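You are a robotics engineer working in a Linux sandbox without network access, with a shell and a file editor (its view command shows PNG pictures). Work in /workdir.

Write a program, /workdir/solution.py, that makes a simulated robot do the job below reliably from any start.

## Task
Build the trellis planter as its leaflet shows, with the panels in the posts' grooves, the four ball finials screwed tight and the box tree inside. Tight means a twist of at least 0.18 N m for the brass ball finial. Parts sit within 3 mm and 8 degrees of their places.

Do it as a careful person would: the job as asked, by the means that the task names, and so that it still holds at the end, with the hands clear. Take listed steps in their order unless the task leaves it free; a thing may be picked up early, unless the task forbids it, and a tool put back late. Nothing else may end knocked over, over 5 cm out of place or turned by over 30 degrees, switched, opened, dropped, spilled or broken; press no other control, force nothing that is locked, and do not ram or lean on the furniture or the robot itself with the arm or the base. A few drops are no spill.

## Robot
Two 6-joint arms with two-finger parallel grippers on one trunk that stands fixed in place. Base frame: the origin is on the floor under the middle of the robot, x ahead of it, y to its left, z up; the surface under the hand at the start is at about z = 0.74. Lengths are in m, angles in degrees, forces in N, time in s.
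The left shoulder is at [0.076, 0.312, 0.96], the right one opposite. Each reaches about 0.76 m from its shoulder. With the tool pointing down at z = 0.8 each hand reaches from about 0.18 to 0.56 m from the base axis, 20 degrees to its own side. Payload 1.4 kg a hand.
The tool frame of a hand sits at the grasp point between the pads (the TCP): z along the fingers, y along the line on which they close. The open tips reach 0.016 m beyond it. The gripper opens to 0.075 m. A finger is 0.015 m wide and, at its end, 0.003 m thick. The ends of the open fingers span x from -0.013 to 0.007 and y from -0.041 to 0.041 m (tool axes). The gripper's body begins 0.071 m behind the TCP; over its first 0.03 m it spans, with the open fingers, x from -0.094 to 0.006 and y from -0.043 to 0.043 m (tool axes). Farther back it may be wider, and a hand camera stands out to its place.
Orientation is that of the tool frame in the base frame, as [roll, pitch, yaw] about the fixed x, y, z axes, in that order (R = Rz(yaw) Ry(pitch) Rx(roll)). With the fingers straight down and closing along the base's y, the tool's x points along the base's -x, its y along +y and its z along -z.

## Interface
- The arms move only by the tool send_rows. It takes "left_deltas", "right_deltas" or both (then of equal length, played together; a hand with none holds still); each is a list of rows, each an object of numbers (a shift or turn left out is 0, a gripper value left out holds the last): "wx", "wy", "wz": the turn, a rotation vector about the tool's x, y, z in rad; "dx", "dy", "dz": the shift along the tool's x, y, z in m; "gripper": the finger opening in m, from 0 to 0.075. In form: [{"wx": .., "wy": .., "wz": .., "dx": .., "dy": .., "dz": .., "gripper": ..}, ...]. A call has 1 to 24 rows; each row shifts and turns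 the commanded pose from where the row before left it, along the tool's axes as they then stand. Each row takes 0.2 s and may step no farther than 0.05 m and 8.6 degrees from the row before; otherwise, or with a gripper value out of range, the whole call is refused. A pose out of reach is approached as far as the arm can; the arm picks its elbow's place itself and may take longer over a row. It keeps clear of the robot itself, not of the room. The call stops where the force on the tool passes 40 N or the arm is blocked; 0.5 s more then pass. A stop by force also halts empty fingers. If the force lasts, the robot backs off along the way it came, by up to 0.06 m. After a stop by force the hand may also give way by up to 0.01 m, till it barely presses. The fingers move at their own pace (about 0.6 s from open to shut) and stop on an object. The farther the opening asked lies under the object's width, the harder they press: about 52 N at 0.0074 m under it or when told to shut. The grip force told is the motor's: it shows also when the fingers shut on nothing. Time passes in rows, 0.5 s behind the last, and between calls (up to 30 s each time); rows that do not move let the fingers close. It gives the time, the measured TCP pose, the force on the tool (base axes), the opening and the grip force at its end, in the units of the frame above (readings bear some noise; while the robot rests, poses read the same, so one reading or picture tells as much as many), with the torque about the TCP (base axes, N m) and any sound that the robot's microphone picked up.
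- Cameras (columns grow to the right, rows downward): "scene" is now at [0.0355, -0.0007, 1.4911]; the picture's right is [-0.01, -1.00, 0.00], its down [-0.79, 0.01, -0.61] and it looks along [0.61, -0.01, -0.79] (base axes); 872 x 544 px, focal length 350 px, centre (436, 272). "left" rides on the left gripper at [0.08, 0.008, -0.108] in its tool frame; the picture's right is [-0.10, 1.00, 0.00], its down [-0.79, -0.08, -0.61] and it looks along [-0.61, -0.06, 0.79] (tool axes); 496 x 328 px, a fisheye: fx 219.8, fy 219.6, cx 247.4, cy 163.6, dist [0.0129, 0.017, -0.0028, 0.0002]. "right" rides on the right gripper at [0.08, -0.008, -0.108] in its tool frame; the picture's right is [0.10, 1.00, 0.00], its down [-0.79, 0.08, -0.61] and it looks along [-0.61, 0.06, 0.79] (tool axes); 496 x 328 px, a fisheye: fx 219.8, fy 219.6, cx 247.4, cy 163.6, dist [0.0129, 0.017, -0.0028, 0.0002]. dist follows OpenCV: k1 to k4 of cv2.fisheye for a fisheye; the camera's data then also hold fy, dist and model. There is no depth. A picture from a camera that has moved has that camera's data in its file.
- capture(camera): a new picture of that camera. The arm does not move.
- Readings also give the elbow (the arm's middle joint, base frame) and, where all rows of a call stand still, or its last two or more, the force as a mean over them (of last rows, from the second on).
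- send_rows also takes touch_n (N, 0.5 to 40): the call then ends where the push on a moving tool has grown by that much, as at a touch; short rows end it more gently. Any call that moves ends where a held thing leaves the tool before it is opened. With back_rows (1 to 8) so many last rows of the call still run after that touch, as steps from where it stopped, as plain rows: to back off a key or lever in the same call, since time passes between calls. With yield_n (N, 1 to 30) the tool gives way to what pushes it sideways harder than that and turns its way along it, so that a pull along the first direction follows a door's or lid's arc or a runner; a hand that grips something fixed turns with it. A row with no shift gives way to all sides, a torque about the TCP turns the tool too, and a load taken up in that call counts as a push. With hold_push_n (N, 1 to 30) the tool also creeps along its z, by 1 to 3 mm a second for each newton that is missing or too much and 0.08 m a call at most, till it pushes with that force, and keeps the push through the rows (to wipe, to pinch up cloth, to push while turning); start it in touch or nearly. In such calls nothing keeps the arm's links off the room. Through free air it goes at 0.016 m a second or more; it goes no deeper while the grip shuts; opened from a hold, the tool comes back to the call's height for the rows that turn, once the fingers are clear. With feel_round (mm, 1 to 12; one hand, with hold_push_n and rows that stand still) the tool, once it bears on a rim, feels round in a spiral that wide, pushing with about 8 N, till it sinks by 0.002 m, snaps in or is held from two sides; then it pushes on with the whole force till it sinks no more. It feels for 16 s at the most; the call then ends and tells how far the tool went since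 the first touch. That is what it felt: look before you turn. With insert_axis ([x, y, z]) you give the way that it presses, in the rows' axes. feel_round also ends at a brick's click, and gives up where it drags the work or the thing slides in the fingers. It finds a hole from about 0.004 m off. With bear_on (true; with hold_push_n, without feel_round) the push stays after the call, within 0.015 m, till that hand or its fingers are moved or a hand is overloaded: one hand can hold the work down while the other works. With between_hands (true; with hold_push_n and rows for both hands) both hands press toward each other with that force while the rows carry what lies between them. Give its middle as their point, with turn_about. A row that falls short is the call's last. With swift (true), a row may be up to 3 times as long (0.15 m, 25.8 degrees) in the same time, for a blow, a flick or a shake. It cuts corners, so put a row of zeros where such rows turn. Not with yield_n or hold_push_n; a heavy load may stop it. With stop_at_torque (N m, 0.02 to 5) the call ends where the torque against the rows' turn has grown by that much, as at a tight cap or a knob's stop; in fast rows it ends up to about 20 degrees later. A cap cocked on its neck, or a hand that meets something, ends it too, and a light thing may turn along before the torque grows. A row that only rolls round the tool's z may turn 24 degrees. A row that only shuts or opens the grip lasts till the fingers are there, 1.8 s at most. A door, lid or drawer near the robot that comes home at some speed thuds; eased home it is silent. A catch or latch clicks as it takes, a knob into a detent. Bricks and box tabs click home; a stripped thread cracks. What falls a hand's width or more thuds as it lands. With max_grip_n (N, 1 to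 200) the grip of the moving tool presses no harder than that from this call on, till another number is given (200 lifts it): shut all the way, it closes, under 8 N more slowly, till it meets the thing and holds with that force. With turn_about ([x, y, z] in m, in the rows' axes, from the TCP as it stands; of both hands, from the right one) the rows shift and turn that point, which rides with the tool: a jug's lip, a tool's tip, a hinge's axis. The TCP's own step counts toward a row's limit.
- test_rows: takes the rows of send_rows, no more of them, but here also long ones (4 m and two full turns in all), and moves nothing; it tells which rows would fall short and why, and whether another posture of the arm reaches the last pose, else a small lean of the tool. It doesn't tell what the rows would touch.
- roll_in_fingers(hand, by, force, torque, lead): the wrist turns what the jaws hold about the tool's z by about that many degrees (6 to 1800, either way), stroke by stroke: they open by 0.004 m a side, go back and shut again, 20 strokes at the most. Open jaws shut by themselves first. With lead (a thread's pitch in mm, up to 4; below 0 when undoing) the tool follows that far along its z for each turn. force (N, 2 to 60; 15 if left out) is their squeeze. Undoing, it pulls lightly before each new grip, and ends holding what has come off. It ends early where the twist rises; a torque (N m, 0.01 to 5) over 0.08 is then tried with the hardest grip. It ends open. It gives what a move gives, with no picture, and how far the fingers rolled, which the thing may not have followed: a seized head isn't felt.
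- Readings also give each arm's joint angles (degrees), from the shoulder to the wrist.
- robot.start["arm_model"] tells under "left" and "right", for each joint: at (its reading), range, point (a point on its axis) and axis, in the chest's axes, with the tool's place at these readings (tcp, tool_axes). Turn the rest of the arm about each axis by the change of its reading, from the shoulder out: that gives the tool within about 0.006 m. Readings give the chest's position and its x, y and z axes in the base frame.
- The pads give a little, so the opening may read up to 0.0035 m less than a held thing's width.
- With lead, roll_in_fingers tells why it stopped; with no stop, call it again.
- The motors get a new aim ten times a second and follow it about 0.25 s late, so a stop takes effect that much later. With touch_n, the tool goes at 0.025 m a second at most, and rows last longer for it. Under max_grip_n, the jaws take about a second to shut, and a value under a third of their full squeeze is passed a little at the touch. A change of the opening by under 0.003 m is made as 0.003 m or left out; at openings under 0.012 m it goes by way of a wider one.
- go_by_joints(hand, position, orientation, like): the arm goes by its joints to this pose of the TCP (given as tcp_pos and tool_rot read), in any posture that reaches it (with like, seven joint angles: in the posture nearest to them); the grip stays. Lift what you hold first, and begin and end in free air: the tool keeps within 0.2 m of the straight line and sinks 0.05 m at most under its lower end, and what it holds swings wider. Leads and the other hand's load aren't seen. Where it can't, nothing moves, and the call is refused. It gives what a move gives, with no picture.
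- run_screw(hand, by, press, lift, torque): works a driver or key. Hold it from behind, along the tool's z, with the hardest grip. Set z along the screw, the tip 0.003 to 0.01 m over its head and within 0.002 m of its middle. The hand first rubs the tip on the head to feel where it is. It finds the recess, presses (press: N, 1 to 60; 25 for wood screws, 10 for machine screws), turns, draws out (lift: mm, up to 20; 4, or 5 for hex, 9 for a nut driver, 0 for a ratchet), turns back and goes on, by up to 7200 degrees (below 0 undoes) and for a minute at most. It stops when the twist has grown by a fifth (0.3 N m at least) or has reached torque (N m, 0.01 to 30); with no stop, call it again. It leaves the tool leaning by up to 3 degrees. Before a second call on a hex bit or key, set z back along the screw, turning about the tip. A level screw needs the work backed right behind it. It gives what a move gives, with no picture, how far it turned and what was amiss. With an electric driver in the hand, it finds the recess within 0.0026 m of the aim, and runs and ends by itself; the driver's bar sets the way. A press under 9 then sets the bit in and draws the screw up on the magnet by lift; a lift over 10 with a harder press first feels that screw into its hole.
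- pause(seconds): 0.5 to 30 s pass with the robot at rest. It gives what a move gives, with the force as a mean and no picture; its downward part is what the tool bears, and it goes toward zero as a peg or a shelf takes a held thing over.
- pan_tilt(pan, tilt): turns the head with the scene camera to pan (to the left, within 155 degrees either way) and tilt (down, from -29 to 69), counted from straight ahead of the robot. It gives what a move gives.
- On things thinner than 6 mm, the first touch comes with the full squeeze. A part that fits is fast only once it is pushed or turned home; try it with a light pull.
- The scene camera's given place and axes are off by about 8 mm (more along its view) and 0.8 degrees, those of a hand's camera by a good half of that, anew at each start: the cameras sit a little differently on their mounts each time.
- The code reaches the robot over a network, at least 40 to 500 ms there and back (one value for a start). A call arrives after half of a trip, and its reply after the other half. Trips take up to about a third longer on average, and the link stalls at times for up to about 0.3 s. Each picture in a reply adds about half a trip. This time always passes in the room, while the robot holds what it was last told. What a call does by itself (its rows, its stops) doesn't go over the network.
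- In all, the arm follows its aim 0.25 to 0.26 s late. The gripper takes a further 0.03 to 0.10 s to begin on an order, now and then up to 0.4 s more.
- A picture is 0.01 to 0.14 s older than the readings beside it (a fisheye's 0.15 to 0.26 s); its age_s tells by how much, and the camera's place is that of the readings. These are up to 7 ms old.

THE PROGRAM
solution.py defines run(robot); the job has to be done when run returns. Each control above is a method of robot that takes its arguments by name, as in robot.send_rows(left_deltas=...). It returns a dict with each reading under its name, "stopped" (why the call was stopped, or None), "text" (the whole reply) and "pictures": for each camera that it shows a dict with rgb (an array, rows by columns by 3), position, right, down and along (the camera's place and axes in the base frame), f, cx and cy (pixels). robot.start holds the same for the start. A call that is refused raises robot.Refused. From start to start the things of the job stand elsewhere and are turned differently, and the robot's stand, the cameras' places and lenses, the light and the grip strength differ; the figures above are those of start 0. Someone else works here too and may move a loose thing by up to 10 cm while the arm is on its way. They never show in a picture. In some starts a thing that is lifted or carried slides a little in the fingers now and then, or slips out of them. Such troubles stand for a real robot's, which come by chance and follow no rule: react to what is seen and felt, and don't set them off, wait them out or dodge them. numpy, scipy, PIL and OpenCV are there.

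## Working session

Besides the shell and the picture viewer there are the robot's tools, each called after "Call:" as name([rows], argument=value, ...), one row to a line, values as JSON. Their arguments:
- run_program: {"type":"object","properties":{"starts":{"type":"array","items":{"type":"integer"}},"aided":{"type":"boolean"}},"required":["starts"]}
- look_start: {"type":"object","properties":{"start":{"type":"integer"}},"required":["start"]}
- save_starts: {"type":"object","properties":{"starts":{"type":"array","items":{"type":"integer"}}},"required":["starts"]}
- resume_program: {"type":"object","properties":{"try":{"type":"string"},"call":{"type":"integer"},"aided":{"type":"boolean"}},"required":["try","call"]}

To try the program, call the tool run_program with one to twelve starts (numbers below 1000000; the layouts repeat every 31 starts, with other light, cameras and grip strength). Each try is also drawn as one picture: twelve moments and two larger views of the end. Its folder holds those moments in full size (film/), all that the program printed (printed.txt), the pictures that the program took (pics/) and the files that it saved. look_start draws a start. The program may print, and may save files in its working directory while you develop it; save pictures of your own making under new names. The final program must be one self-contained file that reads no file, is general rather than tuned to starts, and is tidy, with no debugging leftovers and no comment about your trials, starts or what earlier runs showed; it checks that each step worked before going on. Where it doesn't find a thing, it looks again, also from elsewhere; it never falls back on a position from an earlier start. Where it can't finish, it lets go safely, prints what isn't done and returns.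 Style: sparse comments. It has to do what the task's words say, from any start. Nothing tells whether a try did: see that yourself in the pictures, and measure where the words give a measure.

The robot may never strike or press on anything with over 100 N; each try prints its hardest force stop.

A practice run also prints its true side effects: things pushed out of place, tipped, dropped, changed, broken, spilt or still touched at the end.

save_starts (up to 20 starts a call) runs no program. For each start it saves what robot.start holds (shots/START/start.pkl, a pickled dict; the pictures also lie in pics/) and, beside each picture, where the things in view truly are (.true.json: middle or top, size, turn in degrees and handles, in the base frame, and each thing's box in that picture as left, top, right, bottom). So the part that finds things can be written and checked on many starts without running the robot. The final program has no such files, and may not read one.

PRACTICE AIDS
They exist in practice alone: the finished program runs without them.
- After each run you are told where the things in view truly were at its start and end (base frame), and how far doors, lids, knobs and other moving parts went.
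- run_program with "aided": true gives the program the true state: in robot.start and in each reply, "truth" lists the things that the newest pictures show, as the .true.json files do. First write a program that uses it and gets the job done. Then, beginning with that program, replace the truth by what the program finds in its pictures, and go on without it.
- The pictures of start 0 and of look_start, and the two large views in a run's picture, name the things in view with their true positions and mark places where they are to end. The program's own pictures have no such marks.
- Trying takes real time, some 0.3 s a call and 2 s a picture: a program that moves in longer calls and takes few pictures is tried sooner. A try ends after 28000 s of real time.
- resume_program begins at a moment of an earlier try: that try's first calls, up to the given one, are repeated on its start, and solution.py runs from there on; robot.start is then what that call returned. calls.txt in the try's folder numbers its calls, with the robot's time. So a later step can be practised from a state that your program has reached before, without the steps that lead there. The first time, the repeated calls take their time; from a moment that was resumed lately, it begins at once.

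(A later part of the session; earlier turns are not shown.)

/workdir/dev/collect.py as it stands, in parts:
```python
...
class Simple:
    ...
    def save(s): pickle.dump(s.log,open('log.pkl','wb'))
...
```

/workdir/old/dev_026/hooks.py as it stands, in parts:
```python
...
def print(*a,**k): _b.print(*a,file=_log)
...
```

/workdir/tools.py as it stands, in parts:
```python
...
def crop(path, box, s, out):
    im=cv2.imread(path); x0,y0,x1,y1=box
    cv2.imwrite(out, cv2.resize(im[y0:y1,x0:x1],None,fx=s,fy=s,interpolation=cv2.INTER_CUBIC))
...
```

```bash
cd /workdir; cmp solution.py runs/036_start116/solution.py && echo same file; for d in runs/036_start*; do echo $d "printed: $(wc -c < $d/printed.txt)" "pan_tilt: $(grep pan_tilt $d/calls.txt | awk '{printf "%s(%ss) ",$1,$2}')" "rolls: $(grep -c roll_in $d/calls.txt) first roll $(grep -m1 roll_in $d/calls.txt)"; done
cat > /tmp/ends.txt <<'E'
116 .332 .035 -82 .379 .098 .268 .083 .283 -.028 .394 -.013 .324 .091 .276 .028 .339 -.02 .387 .043 .331 .034 .332 .035
117 .33 .028 -95 .279 .089 .269 -.022 .391 .079 .38 -.033 .335 .084 .325 -.027 .274 .034 .385 .024 .329 .028 .329 .029
118 .322 .026 -92 .268 .085 .264 -.027 .38 .08 .376 -.032 .324 .082 .267 .029 .379 .024 .321 -.029 .323 .026 .321 .027
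119 .35 .074 -92 .296 .132 .292 .02 .404 .016 .408 .128 .352 .129 .295 .076 .348 .018 .406 .072 .351 .075 .35 .075
120 .326 .058 -87 .267 .112 .273 0 .385 .005 .379 .117 .323 .114 .269 .056 .328 .003 .383 .062 .327 .06 .328 .06
121 .329 .026 -90 .273 .081 .273 -.031 .385 .082 .385 -.03 .33 .081 .273 .025 .329 -.03 .385 .026 .329 .026 .33 .027
122 .33 .046 -84 .268 .096 .279 -.016 .391 -.004 .38 .107 .324 .102 .274 .04 .335 -.009 .385 .051 .329 .044 .33 .046
123 .325 .027 -86 .378 .087 .266 .079 .273 -.033 .385 -.025 .321 .084 .27 .023 .33 -.029 .381 .032 .325 .026 .327 .027
124 .322 .033 -93 .381 .086 .269 .092 .263 -.02 .375 -.026 .325 .088 .266 .036 .378 .03 .319 -.022 .322 .032 .322 .034
125 .333 .017 -97 .396 .065 .284 .08 .27 -.032 .381 -.046 .341 .072 .278 .025 .389 .01 .326 -.039 .333 .016 .333 .018
126 .336 .046 -87 .276 .099 .283 -.013 .388 .106 .394 -.006 .332 .102 .279 .043 .391 .049 .338 -.009 .335 .047 .334 .047
127 .323 .031 -84 .262 .081 .273 -.03 .374 .092 .384 -.019 .317 .087 .268 .026 .328 -.024 .379 .037 .322 .032 .323 .032
E
python - <<'E'
import numpy as np,glob
for r in np.loadtxt('/tmp/ends.txt'):
    b=r[1:3];a=np.radians(r[3]);R=np.array([[np.cos(a),-np.sin(a)],[np.sin(a),np.cos(a)]]);p=(r[4:].reshape(-1,2)-b)@R*1000
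    c=p[:4].mean(0)
    post=np.linalg.norm(np.abs(p[:4])-56,axis=1).max();pan=np.linalg.norm(np.sort(np.abs(p[4:8]),1)-[0,56],axis=1).max()
    print(int(r[0]),'posts %.1f panels %.1f rim %.1f tree %.1f | vs mean of posts: rim %.1f tree %.1f'%(post,pan,np.linalg.norm(p[8]),np.linalg.norm(p[9]),np.linalg.norm(p[8]-c),np.linalg.norm(p[9]-c)))
from PIL import Image,ImageDraw
W=Image.new('RGB',(4*400,3*330))
for k,s in enumerate(range(116,128)):
    im=Image.open(sorted(glob.glob(f'/workdir/runs/036_start{s}/film/*.png'))[11]);w,h=im.size
    c=im.crop((int(w*.30),int(h*.25),int(w*.66),int(h*.73))).resize((400,330),Image.LANCZOS);ImageDraw.Draw(c).text((4,4),str(s),fill='yellow');W.paste(c,(k%4*400,k//4*330))
W.save('/tmp/ends036.png')
E
```

```text
same file
runs/036_start116 printed: 0 pan_tilt: 13(8.8s)  rolls: 30 first roll 534 1100.7 s roll_in_fingers
runs/036_start117 printed: 0 pan_tilt: 17(18.2s)  rolls: 20 first roll 499 1040.2 s roll_in_fingers
runs/036_start118 printed: 0 pan_tilt: 13(11.1s)  rolls: 16 first roll 523 1181.4 s roll_in_fingers
runs/036_start119 printed: 0 pan_tilt: 15(13.8s) 218(416.2s)  rolls: 24 first roll 541 1152.3 s roll_in_fingers
runs/036_start120 printed: 0 pan_tilt: 15(17.7s)  rolls: 25 first roll 525 1224.6 s roll_in_fingers
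runs/036_start121 printed: 0 pan_tilt: 13(9.8s) 467(942.6s)  rolls: 18 first roll 551 1180.1 s roll_in_fingers
runs/036_start122 printed: 0 pan_tilt: 15(15.5s)  rolls: 21 first roll 581 1248.6 s roll_in_fingers
runs/036_start123 printed: 0 pan_tilt: 13(9.6s)  rolls: 24 first roll 531 1122.2 s roll_in_fingers
runs/036_start124 printed: 0 pan_tilt: 13(11.7s)  rolls: 19 first roll 541 1259.4 s roll_in_fingers
runs/036_start125 printed: 0 pan_tilt: 15(17.0s)  rolls: 16 first roll 524 1201.9 s roll_in_fingers
runs/036_start126 printed: 0 pan_tilt: 15(14.0s)  rolls: 20 first roll 573 1186.1 s roll_in_fingers
runs/036_start127 printed: 0 pan_tilt: 15(13.0s)  rolls: 24 first roll 528 1085.7 s roll_in_fingers
116 posts 1.4 panels 1.0 rim 1.4 tree 0.0 | vs mean of posts: rim 1.0 tree 1.0
117 posts 1.0 panels 1.2 rim 1.0 tree 1.4 | vs mean of posts: rim 0.8 tree 1.1
118 posts 1.1 panels 1.4 rim 1.0 tree 1.4 | vs mean of posts: rim 1.1 tree 1.1
119 posts 0.1 panels 1.0 rim 1.4 tree 1.0 | vs mean of posts: rim 1.4 tree 1.0
120 posts 1.0 panels 1.5 rim 2.2 tree 2.8 | vs mean of posts: rim 1.8 tree 2.5
121 posts 1.0 panels 1.4 rim 0.0 tree 1.4 | vs mean of posts: rim 0.5 tree 1.8
122 posts 1.2 panels 1.1 rim 2.2 tree 0.0 | vs mean of posts: rim 1.8 tree 0.6
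123 posts 1.1 panels 1.1 rim 1.0 tree 2.0 | vs mean of posts: rim 1.1 tree 1.5
124 posts 0.1 panels 0.9 rim 1.0 tree 1.0 | vs mean of posts: rim 1.0 tree 1.0
125 posts 1.0 panels 1.3 rim 1.0 tree 1.0 | vs mean of posts: rim 0.8 tree 1.3
126 posts 1.5 panels 1.3 rim 1.4 tree 2.2 | vs mean of posts: rim 0.6 tree 1.3
127 posts 1.3 panels 1.1 rim 1.4 tree 1.0 | vs mean of posts: rim 1.6 tree 1.0
```

View /tmp/ends036.png

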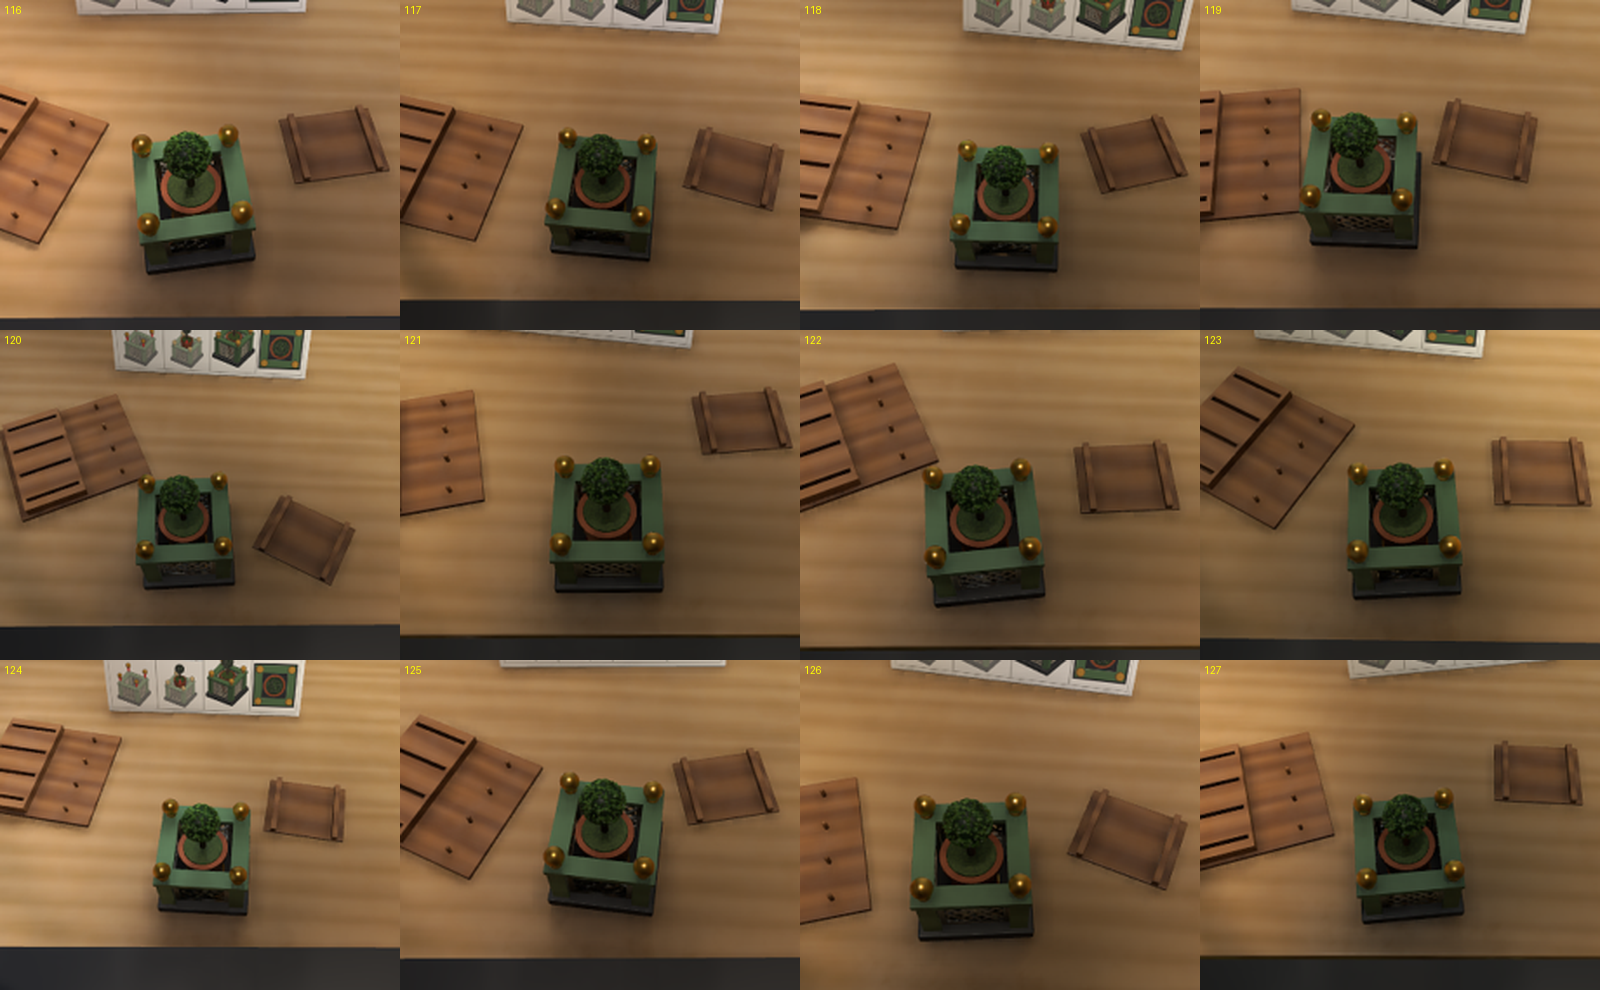

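```bash
cd /workdir; sed -n 196,232p runs/036_start119/calls.txt | tr '\n' ';'; echo; sed -n 445,482p runs/036_start121/calls.txt | tr '\n' ';'; echo; ls runs/036_start119/pics | wc -l; ls runs/036_start119/pics | grep scene; ls runs/036_start121/pics | grep scene; ls runs/036_start119/pics | head -8
```

```text
196 372.2 s send_rows;197 372.3 s capture;198 376.4 s send_rows;199 376.6 s capture;200 379.7 s send_rows;201 382.1 s send_rows;202 384.6 s send_rows;203 387.0 s send_rows;204 389.3 s send_rows;205 391.5 s send_rows;206 394.6 s send_rows;207 394.9 s capture;208 398.6 s send_rows;209 398.7 s capture;210 402.4 s send_rows;211 402.6 s capture;212 405.5 s send_rows;213 405.7 s capture;214 407.2 s send_rows;215 409.4 s send_rows;216 410.5 s send_rows;217 415.1 s send_rows;218 416.2 s pan_tilt;219 416.4 s capture;220 423.0 s send_rows;221 425.0 s send_rows;222 425.2 s capture;223 429.1 s send_rows;224 429.2 s capture;225 433.2 s send_rows;226 433.3 s capture;227 436.4 s send_rows;228 438.9 s send_rows;229 441.3 s send_rows;230 443.8 s send_rows;231 446.2 s send_rows;232 448.7 s send_rows;
445 895.5 s capture;446 899.7 s send_rows;447 899.9 s capture;448 903.3 s send_rows;449 906.4 s send_rows;450 908.7 s send_rows;451 911.8 s send_rows;452 912.0 s capture;453 913.9 s send_rows;454 915.1 s send_rows;455 917.4 s send_rows;456 917.6 s capture;457 921.9 s send_rows;458 926.4 s send_rows;459 926.5 s capture;460 930.2 s send_rows;461 930.4 s capture;462 931.8 s send_rows;463 932.9 s send_rows;464 935.1 s send_rows;465 938.0 s send_rows;466 941.5 s send_rows;467 942.6 s pan_tilt;468 942.8 s capture;469 948.8 s send_rows;470 949.0 s capture;471 952.3 s send_rows;472 952.5 s capture;473 954.9 s send_rows;474 955.1 s capture;475 957.8 s send_rows;476 958.8 s send_rows;477 961.3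 s send_rows;478 961.5 s capture;479 965.2 s send_rows;480 968.5 s send_rows;481 970.8 s send_rows;482 971.0 s capture;
420
000_scene.json
000_scene.png
018_scene.json
018_scene.png
258_scene.json
258_scene.png
000_scene.json
000_scene.png
015_scene.json
015_scene.png
522_scene.json
522_scene.png
000_left.json
000_left.png
000_right.json
000_right.png
000_scene.json
000_scene.png
005_left.json
005_left.png
```

```bash
cd /workdir; python - <<'E'
from PIL import Image,ImageDraw
import glob,os
W=Image.new('RGB',(4*420,4*280))
for row,(s,n) in enumerate(((119,258),(121,522))):
    fs=sorted(glob.glob(f'runs/036_start{s}/pics/*.png'),key=lambda f:int(os.path.basename(f).split('_')[0]))
    i=[k for k,f in enumerate(fs) if os.path.basename(f).startswith(f'{n}_scene')][0]
    for k,f in enumerate(fs[i-5:i+3]):
        im=Image.open(f).resize((420,280));ImageDraw.Draw(im).text((4,4),f'{s} '+os.path.basename(f),fill='yellow');W.paste(im,(k%4*420,(2*row+k//4)*280))
W.save('/tmp/rec036.png')
E
```

```text
(no output)
```

View /tmp/rec036.png

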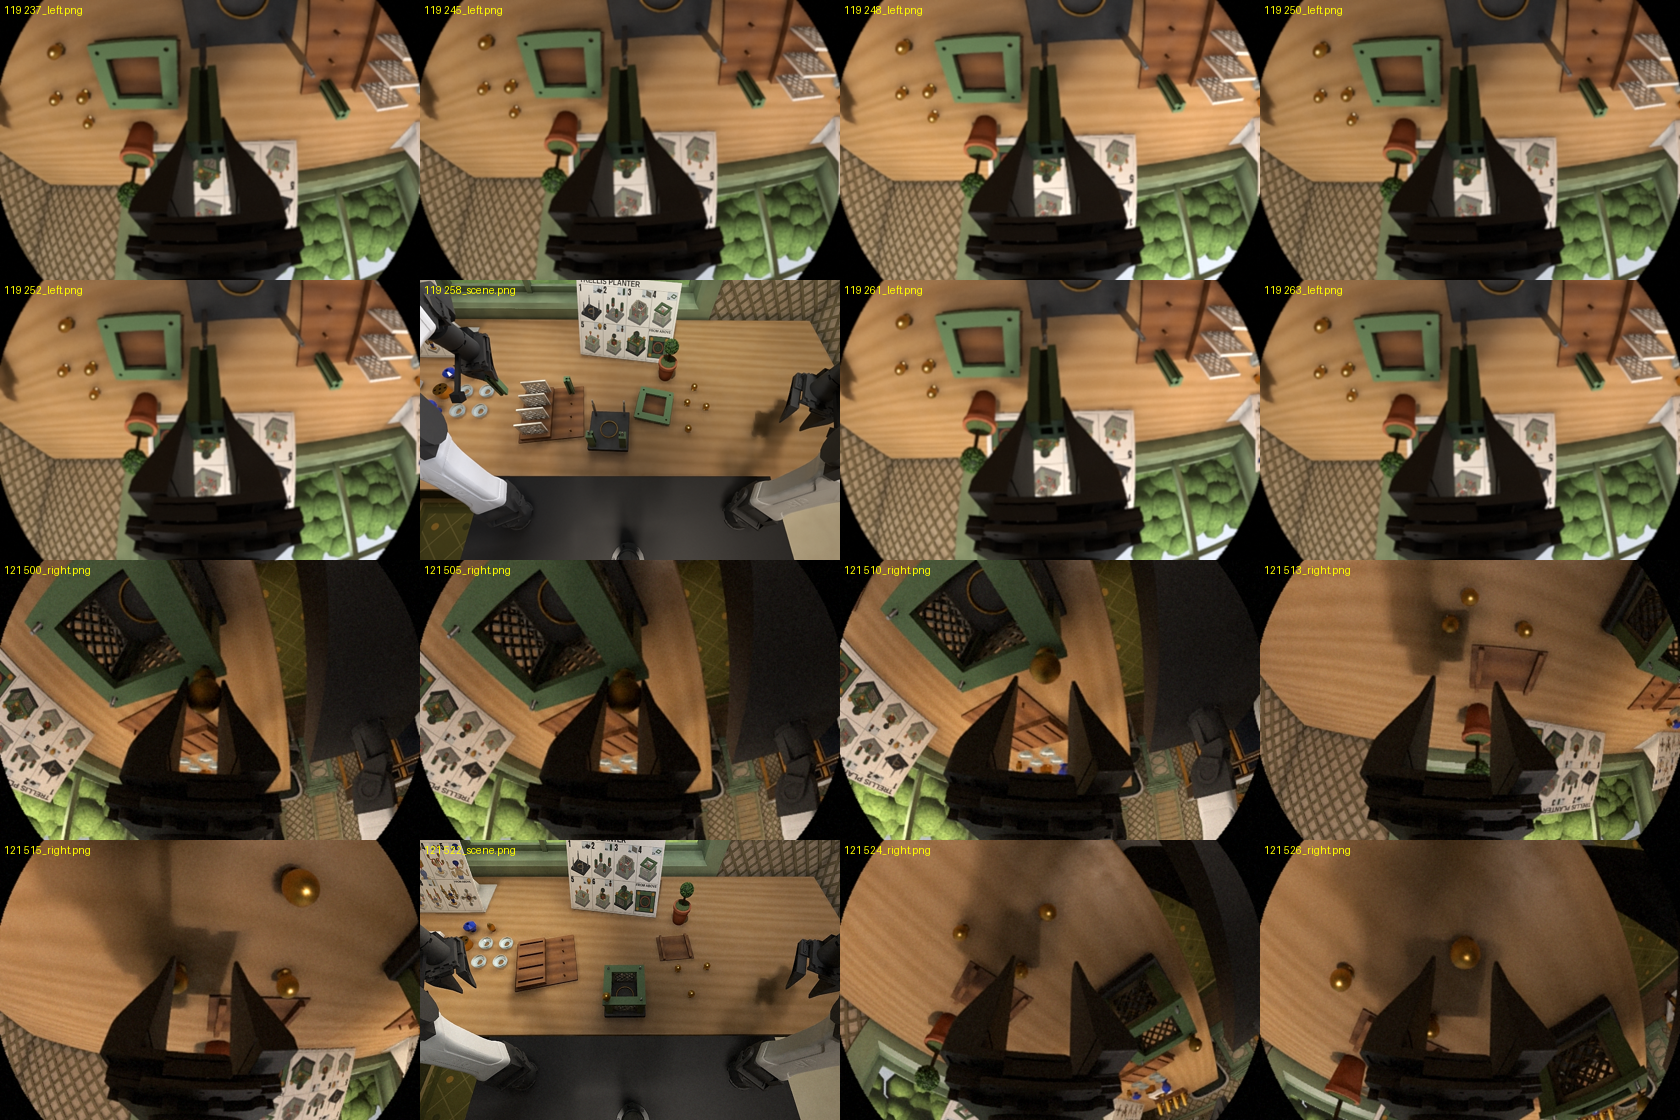

